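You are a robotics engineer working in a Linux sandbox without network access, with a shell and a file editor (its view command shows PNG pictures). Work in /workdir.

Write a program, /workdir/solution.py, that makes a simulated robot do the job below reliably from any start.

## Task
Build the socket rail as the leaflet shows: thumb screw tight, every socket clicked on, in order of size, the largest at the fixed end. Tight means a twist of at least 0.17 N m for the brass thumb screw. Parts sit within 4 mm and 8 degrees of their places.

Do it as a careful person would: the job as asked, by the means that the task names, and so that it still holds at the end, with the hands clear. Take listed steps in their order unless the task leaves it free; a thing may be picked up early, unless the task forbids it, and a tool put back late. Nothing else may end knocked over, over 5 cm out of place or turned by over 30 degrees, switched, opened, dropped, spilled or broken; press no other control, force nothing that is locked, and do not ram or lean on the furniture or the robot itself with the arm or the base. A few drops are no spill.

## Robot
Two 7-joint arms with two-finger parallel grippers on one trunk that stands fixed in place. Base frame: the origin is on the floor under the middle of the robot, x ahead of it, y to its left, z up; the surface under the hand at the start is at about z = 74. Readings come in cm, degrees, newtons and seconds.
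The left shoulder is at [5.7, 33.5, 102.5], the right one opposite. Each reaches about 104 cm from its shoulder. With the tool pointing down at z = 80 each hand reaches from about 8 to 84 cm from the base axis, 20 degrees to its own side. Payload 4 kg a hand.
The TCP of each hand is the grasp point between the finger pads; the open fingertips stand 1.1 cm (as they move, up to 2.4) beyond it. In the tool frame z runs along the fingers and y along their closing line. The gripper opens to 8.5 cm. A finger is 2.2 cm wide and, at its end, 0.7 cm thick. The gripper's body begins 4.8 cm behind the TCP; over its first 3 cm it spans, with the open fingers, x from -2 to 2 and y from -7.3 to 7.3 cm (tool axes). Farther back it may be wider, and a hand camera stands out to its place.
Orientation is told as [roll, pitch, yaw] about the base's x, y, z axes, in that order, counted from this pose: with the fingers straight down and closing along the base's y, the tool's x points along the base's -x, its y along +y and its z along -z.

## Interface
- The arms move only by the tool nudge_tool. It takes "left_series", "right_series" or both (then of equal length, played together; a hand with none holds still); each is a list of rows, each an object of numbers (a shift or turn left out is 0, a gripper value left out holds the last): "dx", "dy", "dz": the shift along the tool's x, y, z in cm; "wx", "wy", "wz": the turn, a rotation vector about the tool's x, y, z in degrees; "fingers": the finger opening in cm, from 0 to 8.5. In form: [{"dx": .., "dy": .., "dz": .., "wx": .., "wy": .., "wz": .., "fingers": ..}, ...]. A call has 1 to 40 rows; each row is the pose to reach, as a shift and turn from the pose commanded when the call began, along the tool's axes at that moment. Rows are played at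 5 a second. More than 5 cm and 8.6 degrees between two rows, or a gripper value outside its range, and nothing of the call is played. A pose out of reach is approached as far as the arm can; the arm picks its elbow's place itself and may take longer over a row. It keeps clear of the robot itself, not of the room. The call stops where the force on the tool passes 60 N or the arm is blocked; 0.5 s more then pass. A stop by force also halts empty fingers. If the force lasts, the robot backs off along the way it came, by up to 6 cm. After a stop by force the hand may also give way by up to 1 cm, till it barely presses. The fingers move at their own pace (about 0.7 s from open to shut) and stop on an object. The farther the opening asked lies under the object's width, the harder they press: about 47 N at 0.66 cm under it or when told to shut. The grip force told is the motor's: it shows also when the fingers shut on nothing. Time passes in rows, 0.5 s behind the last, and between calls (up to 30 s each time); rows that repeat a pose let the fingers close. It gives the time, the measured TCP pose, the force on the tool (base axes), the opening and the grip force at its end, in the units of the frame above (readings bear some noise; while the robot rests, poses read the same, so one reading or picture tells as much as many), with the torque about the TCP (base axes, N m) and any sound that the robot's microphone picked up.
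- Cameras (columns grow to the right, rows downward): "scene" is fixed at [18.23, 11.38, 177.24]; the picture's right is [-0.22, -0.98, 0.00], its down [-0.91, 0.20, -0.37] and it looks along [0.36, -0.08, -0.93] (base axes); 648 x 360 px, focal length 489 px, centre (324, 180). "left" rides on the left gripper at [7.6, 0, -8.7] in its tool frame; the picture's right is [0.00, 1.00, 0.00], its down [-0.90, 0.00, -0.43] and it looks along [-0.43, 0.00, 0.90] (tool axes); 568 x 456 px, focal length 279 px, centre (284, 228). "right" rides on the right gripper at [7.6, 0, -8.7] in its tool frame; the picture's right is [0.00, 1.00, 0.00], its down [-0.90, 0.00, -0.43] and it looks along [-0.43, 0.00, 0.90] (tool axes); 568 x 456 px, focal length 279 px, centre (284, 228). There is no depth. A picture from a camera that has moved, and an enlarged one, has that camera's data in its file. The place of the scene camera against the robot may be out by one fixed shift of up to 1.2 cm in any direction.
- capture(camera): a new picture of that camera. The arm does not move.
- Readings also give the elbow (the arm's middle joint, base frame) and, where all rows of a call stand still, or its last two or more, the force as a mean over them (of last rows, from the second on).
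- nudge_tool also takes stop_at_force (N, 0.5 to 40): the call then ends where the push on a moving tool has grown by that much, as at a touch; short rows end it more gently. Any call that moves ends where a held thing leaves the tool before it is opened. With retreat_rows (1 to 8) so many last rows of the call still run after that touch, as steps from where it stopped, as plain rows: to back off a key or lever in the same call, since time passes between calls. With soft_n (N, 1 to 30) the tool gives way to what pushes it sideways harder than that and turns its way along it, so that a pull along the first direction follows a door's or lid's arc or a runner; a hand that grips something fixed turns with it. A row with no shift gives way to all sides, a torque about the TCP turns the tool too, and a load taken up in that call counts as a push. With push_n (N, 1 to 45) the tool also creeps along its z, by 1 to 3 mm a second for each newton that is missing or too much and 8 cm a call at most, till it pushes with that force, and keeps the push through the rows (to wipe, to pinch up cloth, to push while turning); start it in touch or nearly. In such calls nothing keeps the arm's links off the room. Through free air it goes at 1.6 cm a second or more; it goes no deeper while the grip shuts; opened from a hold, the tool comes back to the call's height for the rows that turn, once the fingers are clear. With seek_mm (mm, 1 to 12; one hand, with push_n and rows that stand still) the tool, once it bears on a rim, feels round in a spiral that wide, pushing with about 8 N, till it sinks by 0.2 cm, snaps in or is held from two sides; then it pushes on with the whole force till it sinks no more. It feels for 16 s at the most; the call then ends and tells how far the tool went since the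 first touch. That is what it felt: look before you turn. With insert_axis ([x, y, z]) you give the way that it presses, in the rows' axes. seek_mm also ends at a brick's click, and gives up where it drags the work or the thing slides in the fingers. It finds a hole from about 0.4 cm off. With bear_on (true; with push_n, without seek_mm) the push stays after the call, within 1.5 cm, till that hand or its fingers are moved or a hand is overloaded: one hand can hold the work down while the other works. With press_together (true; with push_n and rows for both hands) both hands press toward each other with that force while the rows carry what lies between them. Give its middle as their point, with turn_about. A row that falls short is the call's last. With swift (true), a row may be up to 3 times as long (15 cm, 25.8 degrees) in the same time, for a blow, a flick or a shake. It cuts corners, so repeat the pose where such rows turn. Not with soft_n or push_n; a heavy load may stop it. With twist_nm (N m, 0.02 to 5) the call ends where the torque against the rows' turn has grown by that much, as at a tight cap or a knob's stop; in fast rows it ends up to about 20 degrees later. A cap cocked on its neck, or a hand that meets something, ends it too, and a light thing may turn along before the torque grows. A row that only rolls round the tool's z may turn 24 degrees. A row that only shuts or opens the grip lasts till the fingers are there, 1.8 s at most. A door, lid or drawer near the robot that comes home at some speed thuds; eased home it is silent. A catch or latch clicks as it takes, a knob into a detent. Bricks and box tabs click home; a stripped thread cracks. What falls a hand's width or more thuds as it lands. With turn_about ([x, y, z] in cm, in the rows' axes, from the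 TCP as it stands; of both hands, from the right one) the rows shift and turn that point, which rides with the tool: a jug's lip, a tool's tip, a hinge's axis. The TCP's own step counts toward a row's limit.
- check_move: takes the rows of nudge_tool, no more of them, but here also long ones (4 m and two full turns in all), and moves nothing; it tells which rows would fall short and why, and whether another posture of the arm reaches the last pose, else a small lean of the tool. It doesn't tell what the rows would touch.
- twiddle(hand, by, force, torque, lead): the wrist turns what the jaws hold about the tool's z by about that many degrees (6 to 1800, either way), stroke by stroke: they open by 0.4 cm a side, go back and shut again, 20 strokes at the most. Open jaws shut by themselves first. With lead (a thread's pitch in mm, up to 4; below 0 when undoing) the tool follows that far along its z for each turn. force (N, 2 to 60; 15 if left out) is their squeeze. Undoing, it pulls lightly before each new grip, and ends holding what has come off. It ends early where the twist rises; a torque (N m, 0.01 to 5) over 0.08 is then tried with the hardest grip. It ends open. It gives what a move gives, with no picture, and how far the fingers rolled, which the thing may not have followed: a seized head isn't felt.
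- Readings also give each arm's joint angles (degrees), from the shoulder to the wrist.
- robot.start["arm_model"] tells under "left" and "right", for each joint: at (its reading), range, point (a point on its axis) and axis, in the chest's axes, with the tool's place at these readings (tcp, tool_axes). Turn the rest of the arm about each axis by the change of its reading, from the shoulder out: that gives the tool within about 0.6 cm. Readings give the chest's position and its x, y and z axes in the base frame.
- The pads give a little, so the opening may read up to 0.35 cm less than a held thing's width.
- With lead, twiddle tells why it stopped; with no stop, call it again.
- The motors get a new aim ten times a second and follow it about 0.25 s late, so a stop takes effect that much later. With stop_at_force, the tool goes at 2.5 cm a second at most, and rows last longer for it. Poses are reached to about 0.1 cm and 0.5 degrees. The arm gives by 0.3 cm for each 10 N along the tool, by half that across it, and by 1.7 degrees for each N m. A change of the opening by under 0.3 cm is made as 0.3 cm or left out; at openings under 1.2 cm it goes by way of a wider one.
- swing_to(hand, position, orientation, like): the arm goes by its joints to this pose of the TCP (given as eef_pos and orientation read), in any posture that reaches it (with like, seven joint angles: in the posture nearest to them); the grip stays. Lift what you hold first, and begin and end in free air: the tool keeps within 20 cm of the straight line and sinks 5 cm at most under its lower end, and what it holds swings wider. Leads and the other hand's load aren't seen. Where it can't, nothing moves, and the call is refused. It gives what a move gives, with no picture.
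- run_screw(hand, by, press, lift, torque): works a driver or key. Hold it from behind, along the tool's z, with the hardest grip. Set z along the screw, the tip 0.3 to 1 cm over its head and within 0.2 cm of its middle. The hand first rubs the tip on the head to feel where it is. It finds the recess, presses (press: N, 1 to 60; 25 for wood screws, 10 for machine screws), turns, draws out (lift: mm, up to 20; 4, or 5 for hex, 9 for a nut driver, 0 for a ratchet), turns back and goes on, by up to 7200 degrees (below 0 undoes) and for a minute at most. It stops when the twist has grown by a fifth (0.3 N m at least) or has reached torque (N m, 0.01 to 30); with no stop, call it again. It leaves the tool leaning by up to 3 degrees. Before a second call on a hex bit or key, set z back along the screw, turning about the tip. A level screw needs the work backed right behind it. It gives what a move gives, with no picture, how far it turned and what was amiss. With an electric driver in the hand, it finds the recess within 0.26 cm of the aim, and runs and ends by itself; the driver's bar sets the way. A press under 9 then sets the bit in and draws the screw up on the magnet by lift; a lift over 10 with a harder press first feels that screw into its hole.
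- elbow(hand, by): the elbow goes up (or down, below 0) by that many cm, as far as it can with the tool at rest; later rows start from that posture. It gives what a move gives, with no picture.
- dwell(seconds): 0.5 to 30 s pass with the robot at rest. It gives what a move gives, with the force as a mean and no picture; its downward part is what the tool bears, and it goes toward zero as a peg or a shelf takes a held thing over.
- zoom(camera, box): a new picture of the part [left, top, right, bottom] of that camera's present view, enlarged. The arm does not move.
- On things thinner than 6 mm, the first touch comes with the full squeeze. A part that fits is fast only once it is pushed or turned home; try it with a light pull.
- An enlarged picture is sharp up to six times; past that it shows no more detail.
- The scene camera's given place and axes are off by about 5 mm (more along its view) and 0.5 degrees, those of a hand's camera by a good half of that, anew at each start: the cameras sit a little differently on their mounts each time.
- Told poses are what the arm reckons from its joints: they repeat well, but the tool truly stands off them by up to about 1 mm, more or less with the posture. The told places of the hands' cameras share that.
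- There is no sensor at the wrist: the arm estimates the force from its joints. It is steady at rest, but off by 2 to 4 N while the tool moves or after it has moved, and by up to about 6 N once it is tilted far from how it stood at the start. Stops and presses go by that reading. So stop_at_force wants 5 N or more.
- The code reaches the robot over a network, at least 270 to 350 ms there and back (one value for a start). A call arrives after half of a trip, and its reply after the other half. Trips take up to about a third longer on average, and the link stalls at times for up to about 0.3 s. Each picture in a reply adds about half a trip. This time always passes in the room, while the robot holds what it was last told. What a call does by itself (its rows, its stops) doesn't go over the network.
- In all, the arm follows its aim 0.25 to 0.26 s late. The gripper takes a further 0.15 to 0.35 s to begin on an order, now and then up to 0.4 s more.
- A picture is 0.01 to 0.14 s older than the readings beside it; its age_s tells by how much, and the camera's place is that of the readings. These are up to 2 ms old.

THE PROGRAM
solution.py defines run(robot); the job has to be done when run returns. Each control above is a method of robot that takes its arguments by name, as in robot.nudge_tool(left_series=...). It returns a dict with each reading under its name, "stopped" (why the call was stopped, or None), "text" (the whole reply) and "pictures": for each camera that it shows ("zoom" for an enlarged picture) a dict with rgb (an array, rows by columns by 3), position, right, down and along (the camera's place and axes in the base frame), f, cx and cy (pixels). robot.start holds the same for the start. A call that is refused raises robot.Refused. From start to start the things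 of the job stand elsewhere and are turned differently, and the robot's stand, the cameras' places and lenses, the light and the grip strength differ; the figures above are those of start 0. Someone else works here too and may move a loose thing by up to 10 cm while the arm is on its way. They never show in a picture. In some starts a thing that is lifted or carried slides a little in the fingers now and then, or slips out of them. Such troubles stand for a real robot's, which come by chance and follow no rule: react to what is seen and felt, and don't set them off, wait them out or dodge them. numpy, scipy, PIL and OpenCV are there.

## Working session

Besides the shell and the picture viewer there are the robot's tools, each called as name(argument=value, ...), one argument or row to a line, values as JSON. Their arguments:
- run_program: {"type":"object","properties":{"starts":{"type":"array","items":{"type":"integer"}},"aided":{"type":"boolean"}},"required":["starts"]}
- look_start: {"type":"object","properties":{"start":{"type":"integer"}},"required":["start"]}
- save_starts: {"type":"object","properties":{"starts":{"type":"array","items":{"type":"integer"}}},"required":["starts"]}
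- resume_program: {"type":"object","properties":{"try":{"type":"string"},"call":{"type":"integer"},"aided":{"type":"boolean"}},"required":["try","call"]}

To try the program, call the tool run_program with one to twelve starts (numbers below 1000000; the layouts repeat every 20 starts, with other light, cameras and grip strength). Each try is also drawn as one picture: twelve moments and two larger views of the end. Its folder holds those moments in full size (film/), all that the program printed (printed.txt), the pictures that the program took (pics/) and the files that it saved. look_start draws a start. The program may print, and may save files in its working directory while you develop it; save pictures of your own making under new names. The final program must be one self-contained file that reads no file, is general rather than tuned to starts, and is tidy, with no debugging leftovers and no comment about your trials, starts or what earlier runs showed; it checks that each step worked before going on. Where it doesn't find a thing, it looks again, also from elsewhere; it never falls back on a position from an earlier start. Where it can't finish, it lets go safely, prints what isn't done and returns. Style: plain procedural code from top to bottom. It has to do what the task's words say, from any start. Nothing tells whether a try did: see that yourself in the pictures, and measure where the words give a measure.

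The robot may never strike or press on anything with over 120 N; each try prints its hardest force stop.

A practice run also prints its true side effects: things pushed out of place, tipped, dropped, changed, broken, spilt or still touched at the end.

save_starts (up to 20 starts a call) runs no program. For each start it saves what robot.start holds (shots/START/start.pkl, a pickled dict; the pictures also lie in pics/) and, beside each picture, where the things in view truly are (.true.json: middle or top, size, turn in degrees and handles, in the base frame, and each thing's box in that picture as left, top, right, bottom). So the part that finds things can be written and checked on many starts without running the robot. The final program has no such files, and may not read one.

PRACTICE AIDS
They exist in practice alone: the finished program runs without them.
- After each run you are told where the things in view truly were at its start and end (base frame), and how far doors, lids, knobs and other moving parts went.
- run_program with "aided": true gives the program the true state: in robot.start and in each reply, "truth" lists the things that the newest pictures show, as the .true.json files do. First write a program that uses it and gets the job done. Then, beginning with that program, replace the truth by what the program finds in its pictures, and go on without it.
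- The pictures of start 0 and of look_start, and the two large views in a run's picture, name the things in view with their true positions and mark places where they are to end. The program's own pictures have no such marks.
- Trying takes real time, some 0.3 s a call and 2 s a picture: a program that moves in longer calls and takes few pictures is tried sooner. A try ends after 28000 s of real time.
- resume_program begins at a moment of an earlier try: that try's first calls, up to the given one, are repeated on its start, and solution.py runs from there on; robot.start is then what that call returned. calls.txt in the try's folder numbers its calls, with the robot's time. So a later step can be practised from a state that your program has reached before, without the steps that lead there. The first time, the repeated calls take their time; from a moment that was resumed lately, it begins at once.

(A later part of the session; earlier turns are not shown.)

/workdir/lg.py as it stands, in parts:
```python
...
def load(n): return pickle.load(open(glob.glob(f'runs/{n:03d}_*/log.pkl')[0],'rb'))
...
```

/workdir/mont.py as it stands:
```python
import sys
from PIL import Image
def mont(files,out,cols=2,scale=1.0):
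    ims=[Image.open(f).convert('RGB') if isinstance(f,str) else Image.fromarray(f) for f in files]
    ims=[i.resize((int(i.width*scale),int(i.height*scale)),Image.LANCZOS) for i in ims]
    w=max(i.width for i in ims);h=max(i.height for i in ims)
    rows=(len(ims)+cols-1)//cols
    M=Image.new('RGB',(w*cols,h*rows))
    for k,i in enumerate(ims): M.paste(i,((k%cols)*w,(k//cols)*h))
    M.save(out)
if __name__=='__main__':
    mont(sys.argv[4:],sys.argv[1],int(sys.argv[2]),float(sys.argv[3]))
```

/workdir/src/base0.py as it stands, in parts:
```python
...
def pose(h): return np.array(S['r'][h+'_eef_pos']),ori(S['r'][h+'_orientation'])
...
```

run_program(
  starts=[0,1,2,3,4,5,6,7,8,9],
)

```text
start 0: the program ran to its end; ended at 49 s after 30 calls; force stops 0; side effects: none; picture: runs/007_start0/film.png
truly, at the start (base frame, cm): red rail clip middle [65.8, -2.1, 76.4], turned -4.0 degrees; red rail clip middle [72.9, 0.2, 76.4], turned 50.0 degrees; red rail clip middle [68.4, -36.6, 75.2], turned -107.0 degrees; red rail clip middle [59.8, -31.2, 76.4], turned 52.0 degrees; red rail clip middle [62.3, -13.0, 76.4], turned -149.0 degrees; red rail clip middle [63.7, 3.9, 76.4], turned -110.0 degrees; red rail clip middle [70.1, -28.3, 76.4], turned -80.0 degrees; red rail clip middle [78.8, -29.5, 76.0], turned -173.0 degrees; black rail stop middle [45.9, -7.0, 76.3], turned -133.0 degrees; twenty-four millimetre impact socket middle [62.2, 26.7, 77.1], turned -90.0 degrees; twenty-two millimetre impact socket middle [70.1, 8.3, 77.1], turned -36.0 degrees; twenty-one millimetre impact socket middle [69.9, 35.8, 76.7], turned -134.0 degrees; nineteen millimetre impact socket middle [62.2, 20.1, 77.1], turned -90.0 degrees; seventeen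 millimetre impact socket middle [60.8, 39.6, 75.3], turned -12.0 degrees; fifteen millimetre impact socket middle [68.8, 20.1, 77.1], turned -90.0 degrees; thirteen millimetre impact socket middle [60.7, 10.9, 76.4], turned -70.0 degrees
truly, at the end (base frame, cm): red rail clip middle [65.8, -2.1, 76.4], turned -4.0 degrees; red rail clip middle [72.9, 0.2, 76.4], turned 50.0 degrees; red rail clip middle [68.4, -36.6, 75.2], turned -107.0 degrees; red rail clip middle [59.8, -31.2, 76.4], turned 52.0 degrees; red rail clip middle [62.3, -13.0, 76.4], turned -149.0 degrees; red rail clip middle [63.7, 3.9, 76.4], turned -110.0 degrees; red rail clip middle [70.1, -28.3, 76.4], turned -80.0 degrees; red rail clip middle [78.8, -29.5, 76.0], turned -173.0 degrees; black rail stop middle [45.9, -7.0, 76.3], turned -133.0 degrees; twenty-four millimetre impact socket middle [62.2, 26.7, 77.1], turned -90.0 degrees; twenty-two millimetre impact socket middle [70.1, 8.3, 77.1], turned -36.0 degrees; twenty-one millimetre impact socket middle [69.9, 35.8, 76.7], turned -134.0 degrees; nineteen millimetre impact socket middle [62.2, 20.1, 77.1], turned -90.0 degrees; seventeen millimetre impact socket middle [60.8, 39.6, 75.3], turned -12.0 degrees; fifteen millimetre impact socket middle [68.8, 20.1, 77.1], turned -90.0 degrees; thirteen millimetre impact socket middle [60.7, 10.9, 76.4], turned -70.0 degrees

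start 1: the program ran to its end; ended at 50 s after 30 calls; force stops 0; side effects: none; picture: runs/007_start1/film.png
truly, at the start (base frame, cm): red rail clip middle [68.3, 3.9, 76.4], turned 177.0 degrees; red rail clip middle [64.8, -10.6, 76.4], turned 42.0 degrees; red rail clip middle [74.9, -28.0, 76.4], turned 25.0 degrees; red rail clip middle [76.4, -37.8, 76.4], turned 48.0 degrees; red rail clip middle [74.4, -18.5, 76.4], turned -140.0 degrees; red rail clip middle [64.0, -3.5, 76.4], turned -159.0 degrees; red rail clip middle [60.7, -40.1, 76.1], turned 74.0 degrees; red rail clip middle [65.7, -33.5, 76.4], turned 66.0 degrees; black rail stop middle [44.4, -25.8, 75.8], turned -127.0 degrees; twenty-four millimetre impact socket middle [64.0, 21.7, 77.1], turned 99.0 degrees; twenty-two millimetre impact socket middle [68.8, 8.5, 77.1], turned -90.0 degrees; twenty-one millimetre impact socket middle [67.9, 34.9, 75.5], turned 104.0 degrees; nineteen millimetre impact socket middle [59.9, 14.5, 76.6], turned -87.0 degrees; seventeen millimetre impact socket middle [61.2, 32.0, 76.5], turned -170.0 degrees; fifteen millimetre impact socket middle [71.8, 15.3, 76.4], turned 36.0 degrees; thirteen millimetre impact socket middle [62.2, 5.8, 76.4], turned 147.0 degrees
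truly, at the end (base frame, cm): red rail clip middle [68.3, 3.9, 76.4], turned 177.0 degrees; red rail clip middle [64.8, -10.6, 76.4], turned 42.0 degrees; red rail clip middle [74.9, -28.0, 76.4], turned 25.0 degrees; red rail clip middle [76.4, -37.8, 76.4], turned 48.0 degrees; red rail clip middle [74.4, -18.5, 76.4], turned -140.0 degrees; red rail clip middle [64.0, -3.5, 76.4], turned -159.0 degrees; red rail clip middle [60.7, -40.1, 76.1], turned 74.0 degrees; red rail clip middle [65.7, -33.5, 76.4], turned 66.0 degrees; black rail stop middle [44.4, -25.8, 75.8], turned -127.0 degrees; twenty-four millimetre impact socket middle [64.0, 21.7, 77.1], turned 99.0 degrees; twenty-two millimetre impact socket middle [68.8, 8.5, 77.1], turned -90.0 degrees; twenty-one millimetre impact socket middle [67.9, 34.9, 75.5], turned 104.0 degrees; nineteen millimetre impact socket middle [59.9, 14.5, 76.6], turned -87.0 degrees; seventeen millimetre impact socket middle [61.2, 32.0, 76.5], turned -170.0 degrees; fifteen millimetre impact socket middle [71.8, 15.3, 76.4], turned 36.0 degrees; thirteen millimetre impact socket middle [62.2, 5.8, 76.4], turned 147.0 degrees

start 2: the program ran to its end; ended at 48 s after 30 calls; force stops 0; side effects: none; picture: runs/007_start2/film.png
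truly, at the start (base frame, cm): red rail clip middle [58.0, -25.8, 76.4], turned -167.0 degrees; red rail clip middle [67.7, -18.8, 76.4], turned -161.0 degrees; red rail clip middle [62.9, -31.1, 76.4], turned 96.0 degrees; red rail clip middle [73.4, -26.9, 76.4], turned 17.0 degrees; red rail clip middle [73.4, 2.7, 76.4], turned -36.0 degrees; red rail clip middle [68.1, -6.7, 76.4], turned 151.0 degrees; red rail clip middle [75.2, -33.4, 76.4], turned 79.0 degrees; red rail clip middle [59.0, -38.4, 76.4], turned -10.0 degrees; black rail stop middle [47.9, -9.7, 76.3], turned -76.0 degrees; twenty-four millimetre impact socket middle [62.2, 21.7, 77.1], turned -90.0 degrees; twenty-two millimetre impact socket middle [71.3, 10.0, 77.1], turned -95.0 degrees; twenty-one millimetre impact socket middle [66.5, 34.1, 76.2], turned 68.0 degrees; nineteen millimetre impact socket middle [62.2, 15.1, 77.1], turned -90.0 degrees; seventeen millimetre impact socket middle [53.2, 39.9, 75.3], turned -51.0 degrees; fifteen millimetre impact socket middle [68.8, 15.1, 77.1], turned -90.0 degrees; thirteen millimetre impact socket middle [62.9, 3.6, 76.4], turned -108.0 degrees
truly, at the end (base frame, cm): red rail clip middle [58.0, -25.8, 76.4], turned -167.0 degrees; red rail clip middle [67.7, -18.8, 76.4], turned -161.0 degrees; red rail clip middle [62.9, -31.1, 76.4], turned 96.0 degrees; red rail clip middle [73.4, -26.9, 76.4], turned 17.0 degrees; red rail clip middle [73.4, 2.7, 76.4], turned -36.0 degrees; red rail clip middle [68.1, -6.7, 76.4], turned 151.0 degrees; red rail clip middle [75.2, -33.4, 76.4], turned 79.0 degrees; red rail clip middle [59.0, -38.4, 76.4], turned -10.0 degrees; black rail stop middle [47.9, -9.7, 76.3], turned -76.0 degrees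; twenty-four millimetre impact socket middle [62.2, 21.7, 77.1], turned -90.0 degrees; twenty-two millimetre impact socket middle [71.3, 10.0, 77.1], turned -95.0 degrees; twenty-one millimetre impact socket middle [66.5, 34.1, 76.2], turned 68.0 degrees; nineteen millimetre impact socket middle [62.2, 15.1, 77.1], turned -90.0 degrees; seventeen millimetre impact socket middle [53.2, 39.9, 75.3], turned -51.0 degrees; fifteen millimetre impact socket middle [68.8, 15.1, 77.1], turned -90.0 degrees; thirteen millimetre impact socket middle [62.9, 3.6, 76.4], turned -108.0 degrees

start 3: the program ran to its end; ended at 48 s after 30 calls; force stops 0; side effects: none; picture: runs/007_start3/film.png
truly, at the start (base frame, cm): red rail clip middle [66.3, -19.9, 76.4], turned 120.0 degrees; red rail clip middle [70.9, -29.2, 76.4], turned 61.0 degrees; red rail clip middle [64.5, -39.5, 76.4], turned -55.0 degrees; red rail clip middle [74.6, -38.9, 76.4], turned -166.0 degrees; red rail clip middle [63.3, -7.8, 76.4], turned -15.0 degrees; red rail clip middle [73.3, -8.5, 76.4], turned 31.0 degrees; red rail clip middle [58.7, -38.3, 76.4], turned -77.0 degrees; red rail clip middle [58.8, -44.1, 76.4], turned 124.0 degrees; black rail stop middle [42.7, -15.7, 75.4], turned 72.0 degrees; twenty-four millimetre impact socket middle [62.2, 16.7, 77.1], turned -90.0 degrees; twenty-two millimetre impact socket middle [65.3, 2.5, 77.1], turned -26.0 degrees; twenty-one millimetre impact socket middle [72.1, 25.6, 76.7], turned -9.0 degrees; nineteen millimetre impact socket middle [59.3, 10.8, 76.6], turned 38.0 degrees; seventeen millimetre impact socket middle [63.3, 26.9, 76.5], turned -38.0 degrees; fifteen millimetre impact socket middle [68.8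, 10.1, 77.1], turned -90.0 degrees; thirteen millimetre impact socket middle [58.6, 4.8, 76.4], turned 0.0 degrees
truly, at the end (base frame, cm): red rail clip middle [66.3, -19.9, 76.4], turned 120.0 degrees; red rail clip middle [70.9, -29.2, 76.4], turned 61.0 degrees; red rail clip middle [64.5, -39.5, 76.4], turned -55.0 degrees; red rail clip middle [74.6, -38.9, 76.4], turned -166.0 degrees; red rail clip middle [63.3, -7.8, 76.4], turned -15.0 degrees; red rail clip middle [73.3, -8.5, 76.4], turned 31.0 degrees; red rail clip middle [58.7, -38.3, 76.4], turned -77.0 degrees; red rail clip middle [58.8, -44.1, 76.4], turned 124.0 degrees; black rail stop middle [42.7, -15.7, 75.4], turned 72.0 degrees; twenty-four millimetre impact socket middle [62.2, 16.7, 77.1], turned -90.0 degrees; twenty-two millimetre impact socket middle [65.3, 2.5, 77.1], turned -26.0 degrees; twenty-one millimetre impact socket middle [72.1, 25.6, 76.7], turned -9.0 degrees; nineteen millimetre impact socket middle [59.3, 10.8, 76.6], turned 38.0 degrees; seventeen millimetre impact socket middle [63.3, 26.9, 76.5], turned -38.0 degrees; fifteen millimetre impact socket middle [68.8, 10.1, 77.1], turned -90.0 degrees; thirteen millimetre impact socket middle [58.6, 4.8, 76.4], turned 0.0 degrees

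start 4: the program ran to its end; ended at 49 s after 30 calls; force stops 0; side effects: none; picture: runs/007_start4/film.png
truly, at the start (base frame, cm): red rail clip middle [73.6, -13.9, 76.4], turned -131.0 degrees; red rail clip middle [67.0, 2.5, 76.4], turned -64.0 degrees; red rail clip middle [58.8, -20.8, 76.4], turned -39.0 degrees; red rail clip middle [65.4, -28.7, 76.4], turned 139.0 degrees; red rail clip middle [74.4, 0.3, 76.4], turned -139.0 degrees; red rail clip middle [61.0, 3.8, 76.4], turned -55.0 degrees; red rail clip middle [68.4, -17.7, 76.4], turned -90.0 degrees; red rail clip middle [72.8, -25.4, 76.4], turned -126.0 degrees; black rail stop middle [56.3, -32.4, 75.4], turned 22.0 degrees; twenty-four millimetre impact socket middle [60.9, 34.0, 77.1], turned -11.0 degrees; twenty-two millimetre impact socket middle [66.8, 13.6, 77.1], turned 9.0 degrees; twenty-one millimetre impact socket middle [70.2, 40.3, 76.7], turned -45.0 degrees; nineteen millimetre impact socket middle [60.0, 25.9, 76.6], turned -105.0 degrees; seventeen millimetre impact socket middle [58.8, 40.9, 76.5], turned 33.0 degrees; fifteen millimetre impact socket middle [68.8, 27.8, 76.4], turned -81.0 degrees; thirteen millimetre impact socket middle [59.3, 17.5, 76.4], turned -12.0 degrees
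truly, at the end (base frame, cm): red rail clip middle [73.6, -13.9, 76.4], turned -131.0 degrees; red rail clip middle [67.0, 2.5, 76.4], turned -64.0 degrees; red rail clip middle [58.8, -20.8, 76.4], turned -39.0 degrees; red rail clip middle [65.4, -28.7, 76.4], turned 139.0 degrees; red rail clip middle [74.4, 0.3, 76.4], turned -139.0 degrees; red rail clip middle [61.0, 3.8, 76.4], turned -55.0 degrees; red rail clip middle [68.4, -17.7, 76.4], turned -90.0 degrees; red rail clip middle [72.8, -25.4, 76.4], turned -126.0 degrees; black rail stop middle [56.3, -32.4, 75.4], turned 22.0 degrees; twenty-four millimetre impact socket middle [60.9, 34.0, 77.1], turned -11.0 degrees; twenty-two millimetre impact socket middle [66.8, 13.6, 77.1], turned 9.0 degrees; twenty-one millimetre impact socket middle [70.2, 40.3, 76.7], turned -45.0 degrees; nineteen millimetre impact socket middle [60.0, 25.9, 76.6], turned -105.0 degrees; seventeen millimetre impact socket middle [58.8, 40.9, 76.5], turned 33.0 degrees; fifteen millimetre impact socket middle [68.8, 27.8, 76.4], turned -81.0 degrees; thirteen millimetre impact socket middle [59.3, 17.5, 76.4], turned -12.0 degrees

start 5: the program ran to its end; ended at 49 s after 30 calls; force stops 0; side effects: none; picture: runs/007_start5/film.png
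truly, at the start (base frame, cm): red rail clip middle [65.4, -12.8, 76.4], turned -59.0 degrees; red rail clip middle [71.4, -18.0, 76.4], turned -144.0 degrees; red rail clip middle [62.2, -22.7, 76.4], turned -90.0 degrees; red rail clip middle [66.6, -27.8, 76.4], turned -166.0 degrees; red rail clip middle [65.9, 6.8, 76.4], turned 122.0 degrees; red rail clip middle [62.4, -1.3, 76.4], turned 75.0 degrees; red rail clip middle [73.4, -35.0, 76.2], turned -42.0 degrees; red rail clip middle [68.0, -33.5, 76.4], turned 107.0 degrees; black rail stop middle [56.3, -35.3, 75.8], turned -126.0 degrees; twenty-four millimetre impact socket middle [59.7, 26.4, 77.1], turned 52.0 degrees; twenty-two millimetre impact socket middle [73.0, 18.0, 77.1], turned 112.0 degrees; twenty-one millimetre impact socket middle [68.4, 37.5, 76.7], turned -177.0 degrees; nineteen millimetre impact socket middle [62.2, 20.1, 77.1], turned -90.0 degrees; seventeen millimetre impact socket middle [65.3, 31.7, 76.5], turned 154.0 degrees; fifteen millimetre impact socket middle [68.1, 22.3, 76.4], turned 178.0 degrees; thirteen millimetre impact socket middle [62.6, 15.4, 76.4], turned -43.0 degrees
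truly, at the end (base frame, cm): red rail clip middle [65.4, -12.8, 76.4], turned -59.0 degrees; red rail clip middle [71.4, -18.0, 76.4], turned -144.0 degrees; red rail clip middle [62.2, -22.7, 76.4], turned -90.0 degrees; red rail clip middle [66.6, -27.8, 76.4], turned -166.0 degrees; red rail clip middle [65.9, 6.8, 76.4], turned 122.0 degrees; red rail clip middle [62.4, -1.3, 76.4], turned 75.0 degrees; red rail clip middle [73.4, -35.0, 76.2], turned -42.0 degrees; red rail clip middle [68.0, -33.5, 76.4], turned 107.0 degrees; black rail stop middle [56.3, -35.3, 75.8], turned -126.0 degrees; twenty-four millimetre impact socket middle [59.7, 26.4, 77.1], turned 52.0 degrees; twenty-two millimetre impact socket middle [73.0, 18.0, 77.1], turned 112.0 degrees; twenty-one millimetre impact socket middle [68.4, 37.5, 76.7], turned -177.0 degrees; nineteen millimetre impact socket middle [62.2, 20.1, 77.1], turned -90.0 degrees; seventeen millimetre impact socket middle [65.3, 31.7, 76.5], turned 154.0 degrees; fifteen millimetre impact socket middle [68.1, 22.3, 76.4], turned 178.0 degrees; thirteen millimetre impact socket middle [62.6, 15.4, 76.4], turned -43.0 degrees

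start 6: the program ran to its end; ended at 45 s after 30 calls; force stops 0; side effects: none; picture: runs/007_start6/film.png
truly, at the start (base frame, cm): red rail clip middle [65.9, -8.8, 76.4], turned 149.0 degrees; red rail clip middle [76.3, -15.0, 76.4], turned 158.0 degrees; red rail clip middle [70.0, -46.3, 75.7], turned -90.0 degrees; red rail clip middle [64.2, -39.0, 76.4], turned 101.0 degrees; red rail clip middle [77.7, -5.2, 76.4], turned 24.0 degrees; red rail clip middle [69.6, -20.0, 76.4], turned -35.0 degrees; red rail clip middle [75.6, -34.3, 76.4], turned 7.0 degrees; red rail clip middle [84.2, -40.5, 75.9], turned 0.0 degrees; black rail stop middle [48.3, -34.5, 75.1], turned -55.0 degrees; twenty-four millimetre impact socket middle [67.2, 16.7, 77.1], turned -90.0 degrees; twenty-two millimetre impact socket middle [76.0, 0.4, 77.1], turned 151.0 degrees; twenty-one millimetre impact socket middle [73.2, 36.7, 75.6], turned -118.0 degrees; nineteen millimetre impact socket middle [63.9, 7.6, 76.6], turned -83.0 degrees; seventeen millimetre impact socket middle [64.2, 22.6, 76.5], turned 10.0 degrees; fifteen millimetre impact socket middle [75.9, 9.9, 76.4], turned -55.0 degrees; thirteen millimetre impact socket middle [67.2, 3.5, 77.1], turned -90.0 degrees
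truly, at the end (base frame, cm): red rail clip middle [76.3, -15.0, 76.4], turned 158.0 degrees; red rail clip middle [70.0, -46.3, 75.7], turned -90.0 degrees; red rail clip middle [64.2, -39.0, 76.4], turned 101.0 degrees; red rail clip middle [77.7, -5.2, 76.4], turned 24.0 degrees; red rail clip middle [69.6, -20.0, 76.4], turned -35.0 degrees; red rail clip middle [75.6, -34.3, 76.4], turned 7.0 degrees; red rail clip middle [84.2, -40.5, 75.9], turned 0.0 degrees; black rail stop middle [48.3, -34.5, 75.1], turned -55.0 degrees; twenty-four millimetre impact socket middle [67.2, 16.7, 77.1], turned -90.0 degrees; twenty-two millimetre impact socket middle [76.0, 0.4, 77.1], turned 151.0 degrees; twenty-one millimetre impact socket middle [73.2, 36.7, 75.6], turned -118.0 degrees; nineteen millimetre impact socket middle [63.9, 7.6, 76.6], turned -83.0 degrees; seventeen millimetre impact socket middle [64.2, 22.6, 76.5], turned 10.0 degrees; fifteen millimetre impact socket middle [75.9, 9.9, 76.4], turned -55.0 degrees; thirteen millimetre impact socket middle [67.2, 3.5, 77.1], turned -90.0 degrees; ten millimetre impact socket middle [77.0, 18.4, 76.3], turned -82.0 degrees

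start 7: the program ran to its end; ended at 47 s after 30 calls; force stops 0; side effects: none; picture: runs/007_start7/film.png
truly, at the start (base frame, cm): red rail clip middle [75.4, -2.0, 76.4], turned -92.0 degrees; red rail clip middle [66.9, -15.8, 76.4], turned -15.0 degrees; red rail clip middle [81.5, -29.8, 76.4], turned 24.0 degrees; red rail clip middle [65.6, -30.8, 76.4], turned 11.0 degrees; red rail clip middle [65.6, 3.0, 76.4], turned 36.0 degrees; red rail clip middle [79.0, -13.2, 76.4], turned 105.0 degrees; red rail clip middle [67.7, -38.6, 76.4], turned -143.0 degrees; red rail clip middle [80.1, -40.1, 76.1], turned 113.0 degrees; black rail stop middle [47.8, -26.3, 75.4], turned 98.0 degrees; twenty-four millimetre impact socket middle [68.7, 21.4, 77.1], turned -1.0 degrees; twenty-two millimetre impact socket middle [74.3, 10.8, 77.1], turned -92.0 degrees; twenty-one millimetre impact socket middle [72.5, 32.3, 76.7], turned -133.0 degrees; nineteen millimetre impact socket middle [67.2, 15.1, 77.1], turned -90.0 degrees; seventeen millimetre impact socket middle [71.0, 42.4, 75.3], turned 50.0 degrees; fifteen millimetre impact socket middle [73.8, 15.1, 77.1], turned -90.0 degrees; thirteen millimetre impact socket middle [69.1, 9.4, 76.4], turned 25.0 degrees
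truly, at the end (base frame, cm): red rail clip middle [75.4, -2.0, 76.4], turned -92.0 degrees; red rail clip middle [66.9, -15.8, 76.4], turned -15.0 degrees; red rail clip middle [81.5, -29.8, 76.4], turned 24.0 degrees; red rail clip middle [65.6, -30.8, 76.4], turned 11.0 degrees; red rail clip middle [65.6, 3.0, 76.4], turned 36.0 degrees; red rail clip middle [79.0, -13.2, 76.4], turned 105.0 degrees; red rail clip middle [67.7, -38.6, 76.4], turned -143.0 degrees; red rail clip middle [80.1, -40.1, 76.1], turned 113.0 degrees; black rail stop middle [47.8, -26.3, 75.4], turned 98.0 degrees; twenty-four millimetre impact socket middle [68.7, 21.4, 77.1], turned -1.0 degrees; twenty-two millimetre impact socket middle [74.3, 10.8, 77.1], turned -92.0 degrees; twenty-one millimetre impact socket middle [72.5, 32.3, 76.7], turned -133.0 degrees; nineteen millimetre impact socket middle [67.2, 15.1, 77.1], turned -90.0 degrees; seventeen millimetre impact socket middle [71.0, 42.4, 75.3], turned 50.0 degrees; fifteen millimetre impact socket middle [73.8, 15.1, 77.1], turned -90.0 degrees; thirteen millimetre impact socket middle [69.1, 9.4, 76.4], turned 25.0 degrees

start 8: the program ran to its end; ended at 47 s after 30 calls; force stops 0; side effects: none; picture: runs/007_start8/film.png
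truly, at the start (base frame, cm): red rail clip middle [65.4, -9.0, 76.4], turned -118.0 degrees; red rail clip middle [64.6, -20.9, 76.4], turned 176.0 degrees; red rail clip middle [80.7, -28.1, 76.4], turned -117.0 degrees; red rail clip middle [70.4, -32.7, 76.4], turned 171.0 degrees; red rail clip middle [72.9, -3.8, 76.4], turned 95.0 degrees; red rail clip middle [78.4, -18.8, 76.4], turned -51.0 degrees; red rail clip middle [65.6, -38.8, 76.4], turned -150.0 degrees; red rail clip middle [82.2, -36.3, 76.4], turned -156.0 degrees; black rail stop middle [51.7, -12.2, 76.3], turned 156.0 degrees; twenty-four millimetre impact socket middle [64.2, 23.4, 77.1], turned -157.0 degrees; twenty-two millimetre impact socket middle [71.5, 6.9, 77.1], turned 78.0 degrees; twenty-one millimetre impact socket middle [72.6, 26.6, 76.7], turned -32.0 degrees; nineteen millimetre impact socket middle [65.3, 15.3, 76.6], turned 76.0 degrees; seventeen millimetre impact socket middle [67.2, 28.3, 77.1], turned -90.0 degrees; fifteen millimetre impact socket middle [77.8, 15.5, 76.4], turned 122.0 degrees; thirteen millimetre impact socket middle [65.8, 9.5, 76.4], turned 46.0 degrees
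truly, at the end (base frame, cm): red rail clip middle [65.4, -9.0, 76.4], turned -118.0 degrees; red rail clip middle [64.6, -20.9, 76.4], turned 176.0 degrees; red rail clip middle [80.7, -28.1, 76.4], turned -117.0 degrees; red rail clip middle [70.4, -32.7, 76.4], turned 171.0 degrees; red rail clip middle [72.9, -3.8, 76.4], turned 95.0 degrees; red rail clip middle [78.4, -18.8, 76.4], turned -51.0 degrees; red rail clip middle [65.6, -38.8, 76.4], turned -150.0 degrees; red rail clip middle [82.2, -36.3, 76.4], turned -156.0 degrees; black rail stop middle [51.7, -12.2, 76.3], turned 156.0 degrees; twenty-four millimetre impact socket middle [64.2, 23.4, 77.1], turned -157.0 degrees; twenty-two millimetre impact socket middle [71.5, 6.9, 77.1], turned 78.0 degrees; twenty-one millimetre impact socket middle [72.6, 26.6, 76.7], turned -32.0 degrees; nineteen millimetre impact socket middle [65.3, 15.3, 76.6], turned 76.0 degrees; seventeen millimetre impact socket middle [67.2, 28.3, 77.1], turned -90.0 degrees; fifteen millimetre impact socket middle [77.8, 15.5, 76.4], turned 122.0 degrees; thirteen millimetre impact socket middle [65.8, 9.5, 76.4], turned 46.0 degrees

start 9: the program ran to its end; ended at 47 s after 30 calls; force stops 0; side effects: none; picture: runs/007_start9/film.png
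truly, at the start (base frame, cm): red rail clip middle [61.5, -5.9, 76.4], turned 81.0 degrees; red rail clip middle [74.6, -5.1, 76.4], turned -177.0 degrees; red rail clip middle [73.9, -34.7, 76.4], turned -144.0 degrees; red rail clip middle [62.6, -37.2, 76.4], turned 67.0 degrees; red rail clip middle [69.5, 1.9, 76.4], turned 157.0 degrees; red rail clip middle [67.6, -25.0, 76.4], turned 20.0 degrees; red rail clip middle [73.8, -26.8, 76.4], turned -8.0 degrees; red rail clip middle [60.4, -27.7, 76.4], turned 28.0 degrees; black rail stop middle [57.1, -35.3, 76.3], turned -151.0 degrees; twenty-four millimetre impact socket middle [62.2, 21.7, 77.1], turned -90.0 degrees; twenty-two millimetre impact socket middle [72.1, 10.6, 77.1], turned 173.0 degrees; twenty-one millimetre impact socket middle [68.0, 37.9, 75.6], turned 51.0 degrees; nineteen millimetre impact socket middle [60.5, 15.6, 76.6], turned 147.0 degrees; seventeen millimetre impact socket middle [60.0, 29.2, 76.5], turned 93.0 degrees; fifteen millimetre impact socket middle [68.8, 15.1, 77.1], turned -90.0 degrees; thirteen millimetre impact socket middle [58.8, 9.4, 76.4], turned 67.0 degrees
truly, at the end (base frame, cm): red rail clip middle [61.5, -5.9, 76.4], turned 81.0 degrees; red rail clip middle [74.6, -5.1, 76.4], turned -177.0 degrees; red rail clip middle [73.9, -34.7, 76.4], turned -144.0 degrees; red rail clip middle [62.6, -37.2, 76.4], turned 67.0 degrees; red rail clip middle [69.5, 1.9, 76.4], turned 157.0 degrees; red rail clip middle [67.6, -25.0, 76.4], turned 20.0 degrees; red rail clip middle [73.8, -26.8, 76.4], turned -8.0 degrees; red rail clip middle [60.4, -27.7, 76.4], turned 28.0 degrees; black rail stop middle [57.1, -35.3, 76.3], turned -151.0 degrees;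 twenty-four millimetre impact socket middle [62.2, 21.7, 77.1], turned -90.0 degrees; twenty-two millimetre impact socket middle [72.1, 10.6, 77.1], turned 173.0 degrees; twenty-one millimetre impact socket middle [68.0, 37.9, 75.6], turned 51.0 degrees; nineteen millimetre impact socket middle [60.5, 15.6, 76.6], turned 147.0 degrees; seventeen millimetre impact socket middle [60.0, 29.2, 76.5], turned 93.0 degrees; fifteen millimetre impact socket middle [68.8, 15.1, 77.1], turned -90.0 degrees; thirteen millimetre impact socket middle [58.8, 9.4, 76.4], turned 67.0 degrees
```

```bash
cd /workdir; ls runs
```

```text
002_start0
003_start0
004_start0
005_start0
006_start0
007_start0
007_start1
007_start2
007_start3
007_start4
007_start5
007_start6
007_start7
007_start8
007_start9
```

```bash
cd /workdir; cat > t4.py <<'E'
exec(open('src/base0.py').read())
from mont import mont
ims=[]
for s in (0,1,3,4,6,7,8,9):
    L=pickle.load(open(f'runs/007_start{s}/log.pkl','rb'))
    X,Y=np.meshgrid(np.arange(110,15,-.3),np.arange(75,-75,-.3),indexing='ij'); W=np.stack([X,Y,0*X+75.2],-1); acc=[]
    for l in L:
        P=l['pic']
        if P['f']>300: continue
        v=(W-P['position'])@np.array([P['right'],P['down'],P['along']]).T; u=(P['f']*v[...,:2]/v[...,2:]+[P['cx']-.5,P['cy']-.5]).astype('f')
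        im=cv2.remap(P['rgb'],u,None,cv2.INTER_LINEAR).astype('f'); ok=(v[...,2]>0)&(u[...,0]>0)&(u[...,0]<567)&(u[...,1]>0)&((u[...,1]<265)|((u[...,1]<380)&(abs(u[...,0]-284)<85)))
        im[~ok]=np.nan; acc.append(im)
    im=np.nan_to_num(np.nanmedian(acc,0)).astype('uint8')
    for x in range(20,111,10):
        for y in range(-70,71,10): cv2.circle(im,(int((75-y)/.3),int((110-x)/.3)),2 if (x,y)!=(50,0) else 4,(0,255,0),-1)
    ims.append(im)
mont(ims,'m1.png',3,1)
ims=[]
for s in (0,3):
    L=pickle.load(open(f'runs/007_start{s}/log.pkl','rb')); ims+=[L[i]['pic']['rgb'] for i in (4,5,6,11)]
mont(ims,'m2.png',4,.7)
E
python3 t4.py 2>/dev/null
```

```text
(no output)
```

View /workdir/m1.png

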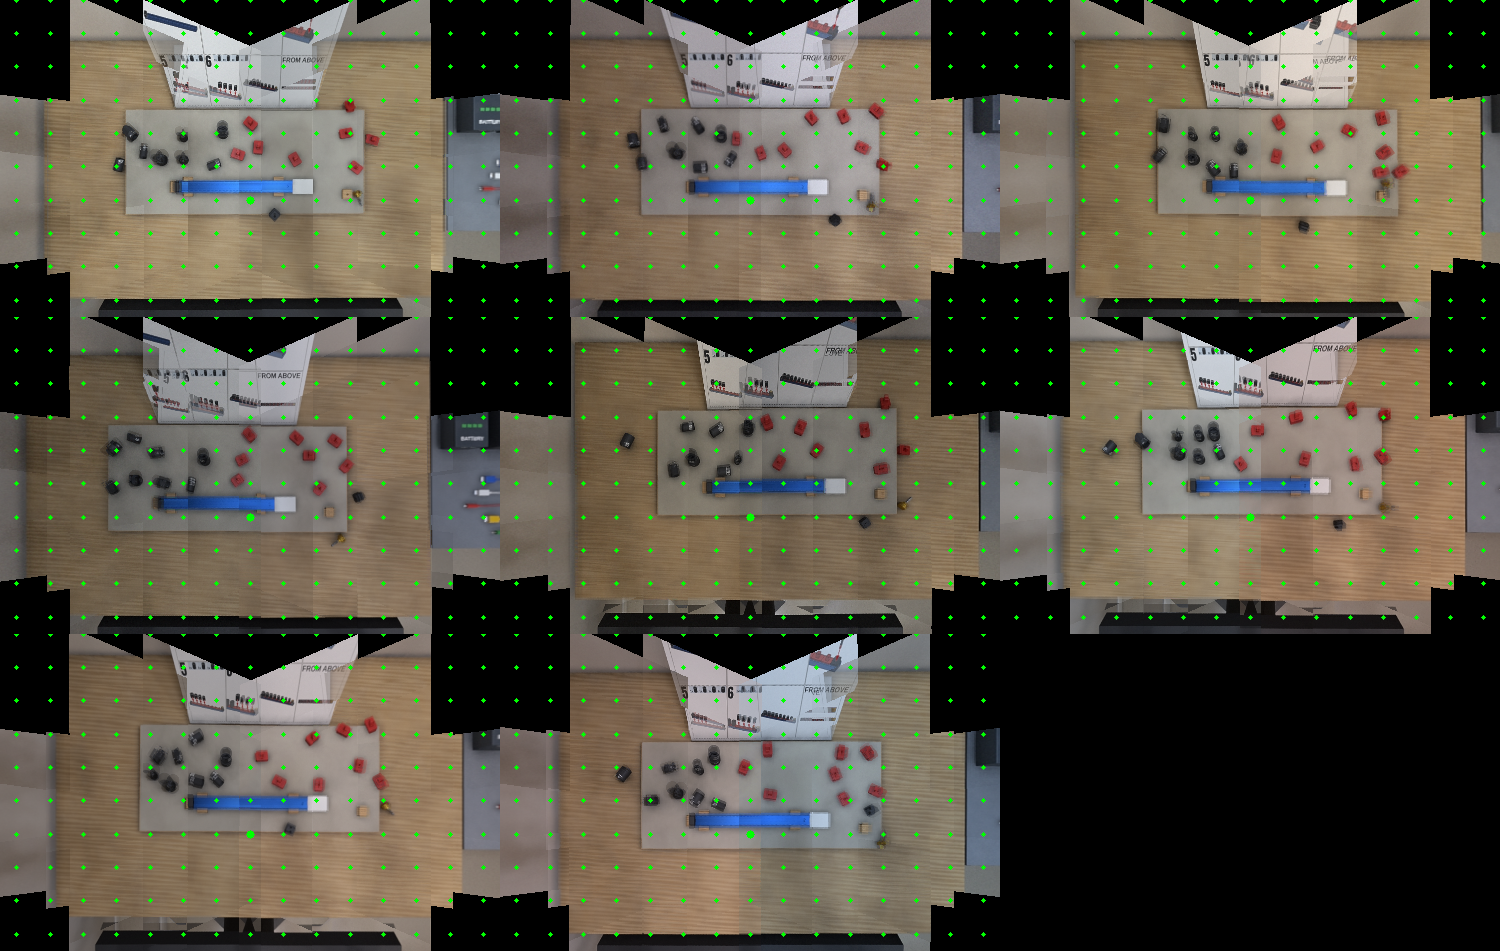

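View /workdir/m2.png

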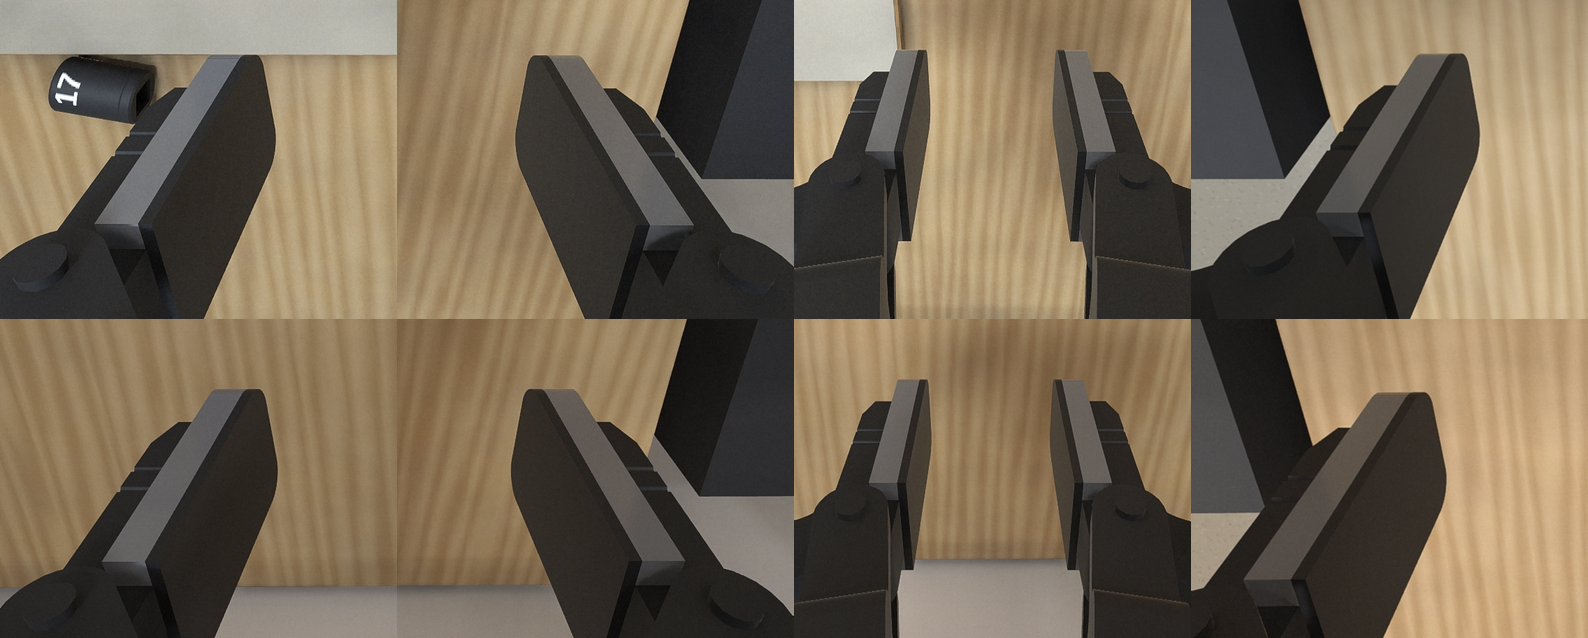

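```bash
cd /workdir
cat > src/p1_geom.py <<'E'
"""Builds the socket rail: eight clips, the stop, the thumb screw, then the sockets by size.

Lengths are in cm, angles in degrees. A pose is a place p and a matrix Q whose columns are
the axes of the tool or part, both in the base frame.
"""
import cv2
import numpy as np
from scipy import ndimage
from scipy.spatial import ConvexHull
from scipy.spatial.transform import Rotation

X, Y, Z = np.eye(3)
FINGERS_DOWN = np.diag([-1.0, 1.0, -1.0])


# ---------------------------------------------------------------- geometry

def unit(v):
    v = np.asarray(v, float)
    return v / (np.linalg.norm(v, axis=-1, keepdims=True) + 1e-12)


def turn(axis, degrees=1.0):
    """The rotation by so many degrees for each unit of the axis' length."""
    return Rotation.from_rotvec(np.asarray(axis, float) * degrees, degrees=True).as_matrix()


def turn_of(Q):
    return Rotation.from_matrix(Q).as_rotvec(degrees=True)


def angle(a, b):
    return float(np.degrees(np.arccos(np.clip(unit(a) @ unit(b), -1, 1))))


def heading(v):
    return float(np.degrees(np.arctan2(v[1], v[0])))


def wrap(degrees, period=360):
    return (degrees + period / 2) % period - period / 2


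def frame(z, y):
    """Axes with the given z, and y as near to the given one as can be."""
    z = unit(z)
    x = unit(np.cross(y, z))
    return np.stack([x, np.cross(z, x), z], 1)


def pointing_down(yaw, tilt=0.0):
    """The tool's axes; a positive tilt leans the wrist away from the camera's side."""
    return turn(Z, yaw) @ turn(Y, tilt) @ FINGERS_DOWN


def block(xs, ys, zs):
    return np.array([[x, y, z] for x in xs for y in ys for z in zs], float)


def slab(length, width, corner, zs):
    """The corners of a centred box whose upright edges are cut off."""
    a, b = length / 2, width / 2
    return np.vstack([block((-a, a), (corner - b, b - corner), zs),
                      block((corner - a, a - corner), (-b, b), zs)])


def ring(radius, z, sides=40):
    a = np.arange(sides) * 2 * np.pi / sides
    return np.stack([radius * np.cos(a), radius * np.sin(a), np.full(sides, float(z))], 1)


def lathe(*profile):
    return np.vstack([ring(radius, z) for radius, z in profile])


def depth_in(planes, points):
    """How far each point lies inside a union of convex pieces; negative outside."""
    return -(points @ planes[..., :3].transpose(0, 2, 1) + planes[:, None, :, 3]).max(2).min(0)


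def make_shape(pieces, marks=(), spacing=0.12):
    """A union of convex pieces, with points along its edges and along marked loops."""
    planes, lines = [], []
    for piece in pieces:
        hull = ConvexHull(piece)
        normals = hull.equations[:, :3]
        planes.append(hull.equations[np.unique(hull.equations.round(4), axis=0, return_index=True)[1]])
        for i, others in enumerate(hull.neighbors):
            for j in others[others > i]:
                if normals[i] @ normals[j] < 0.9999:
                    a, b = piece[np.intersect1d(hull.simplices[i], hull.simplices[j])]
                    lines.append((a, b, normals[i], normals[j], normals[i] @ normals[j] < 0.88))
    for loop, normal in marks:
        lines += [(a, b, normal, normal, True) for a, b in zip(loop, np.roll(loop, 1, 0))]
    most = max(map(len, planes))
    planes = np.array([np.resize(p, (most, 4)) for p in planes])
    rows = []
    for a, b, n1, n2, sharp in lines:
        count = max(1, round(np.linalg.norm(b - a) / spacing))
        rows += [np.r_[a + (b - a) * (k + 0.5) / count, unit(b - a), n1, n2, sharp] for k in range(count)]
    rows = np.array(rows)
    real = depth_in(planes, rows[:, :3]) < 0.005
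    for n, other in ((rows[:, 6:9], rows[:, 9:12]), (rows[:, 9:12], rows[:, 6:9])):
        slant = other - n * (n * other).sum(1, keepdims=True)
        beyond = rows[:, :3] + 0.03 * unit(slant)
        seam = (depth_in(planes, beyond - 0.01 * n) > 0.005) & (depth_in(planes, beyond + 0.01 * n) < -0.005)
        real &= ~(seam & (np.linalg.norm(slant, axis=1) > 0.5))
    return {'pieces': pieces, 'planes': planes, 'edges': rows[real]}


E
cat > src/p3_fit.py <<'E'
# ---------------------------------------------------------------- fitting shapes to pictures

def project(view, points):
    """Pixels (column, row) and depths of points."""
    v = (points - view['eye']) @ view['axes'].T
    depth = np.maximum(v[..., 2], 0.5)
    return view['f'] * v[..., :2] / depth[..., None] + view['centre'], depth


def sample(image, pixels, outside=0):
    flat = np.ascontiguousarray(pixels, np.float32)
    flat = flat[None] if flat.ndim == 2 else flat
    values = cv2.remap(image, flat, None, cv2.INTER_LINEAR, borderValue=(outside,) * 3)
    return values[0] if pixels.ndim == 2 else values


def stretched(part):
    return part['Q'] * [part.get('wide', 1), part.get('wide', 1), 1]


def paint(view, pieces, p, Q, image=None):
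    """The silhouette of convex pieces at a pose."""
    image = np.zeros(view['rgb'].shape[:2], np.uint8) if image is None else image
    for piece in pieces:
        pixels = np.clip(project(view, piece @ Q.T + p)[0], -20000, 20000)
        cv2.fillConvexPoly(image, cv2.convexHull(np.round(pixels * 8).astype(np.int32)), 1, shift=3)
    return image


def seen_edges(view, part, every=1):
    """The edge points of a part that a view shows, and how each moves with the part's pose."""
    shape, M = part['shape'], stretched(part)
    edges = shape['edges'][::every]
    ray = np.linalg.solve(M, view['eye'] - part['p']) - edges[:, :3]
    front1, front2 = (edges[:, 6:9] * ray).sum(1) > 0, (edges[:, 9:12] * ray).sum(1) > 0
    keep = (front1 ^ front2) | (front1 & front2 & (edges[:, 12] > 0))
    edges, ray, contour = edges[keep], ray[keep], (front1 ^ front2)[keep]
    normals = shape['planes'][..., :3].transpose(0, 2, 1)
    rate = ray @ normals + 1e-9
    reach = -(edges[:, :3] @ normals + shape['planes'][:, None, :, 3] + 0.004) / rate
    enter, leave = np.where(rate < 0, reach, -9).max(2), np.where(rate > 0, reach, 9).min(2)
    points = edges[:, :3] @ M.T + part['p']
    pixels, depth = project(view, points)
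    keep = ~((enter < leave) & (leave > 0)).any(0)
    if len(pixels):
        keep &= sample(view['clear'], pixels) > 0.99
    edges, points, pixels, depth = edges[keep], points[keep], pixels[keep], depth[keep]
    outline = (contour & ~(enter < leave).any(0))[keep]
    across = unit(np.cross(points - view['eye'], edges[:, 3:6] @ M.T))
    across *= np.where((across * ((edges[:, 6:9] + edges[:, 9:12]) @ M.T)).sum(1) < 0, -1, 1)[:, None]
    normal = across @ view['axes'][:2].T
    size = np.linalg.norm(normal, axis=1, keepdims=True)
    across = across / size
    widening = (across * ((edges[:, :3] * [1, 1, 0]) @ part['Q'].T)).sum(1)
    moves = np.c_[across, np.cross(points - part['p'], across), widening]
    return {'pixels': pixels, 'normal': normal / size, 'cm': depth / view['f'], 'outline': outline, 'moves': moves}


def mask_gaps(view, part, seen, reach):
    """How far outside each outline point the border of the part's colour lies."""
    gaps = -sample(border_map(view, part['colour']), seen['pixels']) * seen['cm']
    return gaps, seen['outline'] / (1 + (gaps / np.where(gaps > 0, reach / 2, reach)) ** 2)


def edge_gaps(view, part, seen, reach):
    """How far outside each edge point the picture has an edge, and how clear that is."""
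    step = max(0.5, reach / seen['cm'].mean() / 12)
    half = max(5, int(reach / seen['cm'].mean() / step) + 2)
    offsets = np.arange(-half, half + 1) * step
    pixels = seen['pixels'][:, None] + offsets[:, None] * seen['normal'][:, None]
    across = sample(view['soft'], pixels)
    change = across[:, 2:] - across[:, :-2]
    strength = np.linalg.norm(change, axis=2) / (step ** 0.5 * (across.mean((1, 2))[:, None] + 25))
    if part['colour']:
        border = sample(border_map(view, part['colour']), pixels[:, 1:-1])
        leaving = (np.gradient(border, axis=1) > 0) * np.exp(-(border * seen['cm'][:, None] / 0.15) ** 2)
        strength *= np.where(seen['outline'][:, None], 0.15 + 0.85 * leaving, 1)
    peak = np.zeros(strength.shape, bool)
    peak[:, 1:-1] = (strength[:, 1:-1] > strength[:, :-2]) & (strength[:, 1:-1] >= strength[:, 2:])
    best = (peak * np.sqrt(strength) * np.exp(-(offsets[1:-1] / offsets[-1]) ** 2)).argmax(1)
    best = np.clip(best, 1, strength.shape[1] - 2)
    index = np.arange(len(best))
    before, top, after = (strength[index, best + k] for k in (-1, 0, 1))
    shift = np.clip((after - before) / (2 * (2 * top - before - after) + 1e-6), -0.5, 0.5)
    gaps = (offsets[best + 1] + shift * step) * seen['cm']
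    clear = peak[index, best] * top ** 2 / (top ** 2 + 0.07 ** 2)
    return gaps, clear / (1 + (gaps / np.maximum(reach / 3, 0.6 * seen['cm'])) ** 2)


def fit(views, part, reaches, coarse=False, held=(0, 0, 0, 0, 0, 0, 1e4), slack=0.02):
    """Moves a part until its edges lie on the pictures' edges.

    held tells how firmly shift, turn and width are to stay; each view may give by about slack.
    The result's 'match' is the share of the outline that was found, 'detail' that of the inner edges.
    """
    part = dict(part)
    count = 7 + 2 * len(views)
    prior = np.r_[held, np.full(count - 7, (0.003 / slack) ** 2)]
    moved = np.zeros(count)
    for reach in reaches:
        H, g, outer, inner = np.diag(prior + 2e-3), -prior * moved, [], []
        for k, view in enumerate(views):
            own = slice(7 + 2 * k, 9 + 2 * k)
            view = dict(view, eye=view['eye'] - moved[own] @ view['axes'][:2])
            seen = seen_edges(view, part, 3 if coarse else 1)
            if seen['outline'].sum() < 4:
                continue
            gaps, weights = (mask_gaps if coarse else edge_gaps)(view, part, seen, reach)
            outer.append(weights[seen['outline']].mean())
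            inner.append(weights[~seen['outline']].sum() / (1 + (~seen['outline']).sum()))
            weights = weights * np.where(seen['outline'], 1, 0.6 if reach < 0.09 else 0.1) / seen['outline'].sum()
            J = np.zeros((len(gaps), count))
            J[:, :7], J[:, own] = seen['moves'], seen['normal']
            H += (J.T * weights) @ J
            g += J.T @ (weights * gaps)
        step = np.linalg.solve(H, g)
        step /= max(1, np.linalg.norm(step[3:6]) / 0.35)
        moved += step
        part.update(p=part['p'] + step[:3], Q=turn(np.degrees(step[3:6])) @ part['Q'],
                    wide=part.get('wide', 1) + step[6], give=moved[7:],
                    match=np.mean(outer) if outer else 0.0, detail=np.mean(inner) if inner else 0.0)
    return part


E
cat > t5.py <<'E'
import pickle,glob
exec(open('src/p1_geom.py').read()); exec(open('src/p3_fit.py').read())
from mont import mont
np.set_printoptions(precision=3,suppress=True,linewidth=170)
def rawview(l):
    P=l['pic']; A=np.array([P['right'],P['down'],P['along']]); U,_,V=np.linalg.svd(A)
    return dict(rgb=P['rgb'],eye=np.array(P['position'],float),axes=U@V,f=P['f'],centre=np.array([P['cx'],P['cy']])-.5,soft=cv2.GaussianBlur(P['rgb'].astype('f'),(0,0),.9),clear=np.pad(np.ones((450,562),'f'),3),maps={},hand=l['hand'],pose=l['pose'],w=l['r'][l['hand']+'_grip_width'])
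def overlay(v,part,k=1,gam=.7):
    im=cv2.resize((255*(v['rgb']/255.)**gam).astype('uint8'),None,fx=k,fy=k,interpolation=cv2.INTER_CUBIC)
    for pt in (part if isinstance(part,list) else [part]):
        s=seen_edges(v,pt)
        for u,o in zip(s['pixels'],s['outline']): cv2.circle(im,tuple(np.round(((u+.5)*k-.5)*8).astype(int)),7,(0,255,0) if o else (0,200,255),-1,cv2.LINE_AA,3)
    return im
if __name__=='__main__':
    A=[];B=[]
    for s in range(10):
        for l in pickle.load(open(f'runs/007_start{s}/log.pkl','rb')):
            v=rawview(l); p,Q=l['pose']; A.append(Q.T@(v['eye']-p)); B.append((v['axes']@Q).ravel())
    A=np.array(A);B=np.array(B); print(A.mean(0),A.std(0),B.mean(0),B.std(0))
    print(A[:14])
E
python3 t5.py
```

```text
[ 7.644 -0.009 -8.707] [0.047 0.042 0.039] [-0.     1.     0.    -0.903 -0.    -0.43  -0.43  -0.     0.903] [0.001 0.    0.001 0.001 0.001 0.001 0.001 0.001 0.001]
[[ 7.645  0.022 -8.683]
 [ 7.645  0.037 -8.723]
 [ 7.68   0.062 -8.627]
 [ 7.655 -0.041 -8.663]
 [ 7.69   0.002 -8.67 ]
 [ 7.69   0.002 -8.65 ]
 [ 7.625  0.022 -8.663]
 [ 7.66   0.033 -8.713]
 [ 7.625  0.001 -8.707]
 [ 7.6    0.047 -8.75 ]
 [ 7.62   0.043 -8.673]
 [ 7.69   0.02  -8.693]
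 [ 7.7    0.03  -8.693]
 [ 7.65  -0.005 -8.693]]
```

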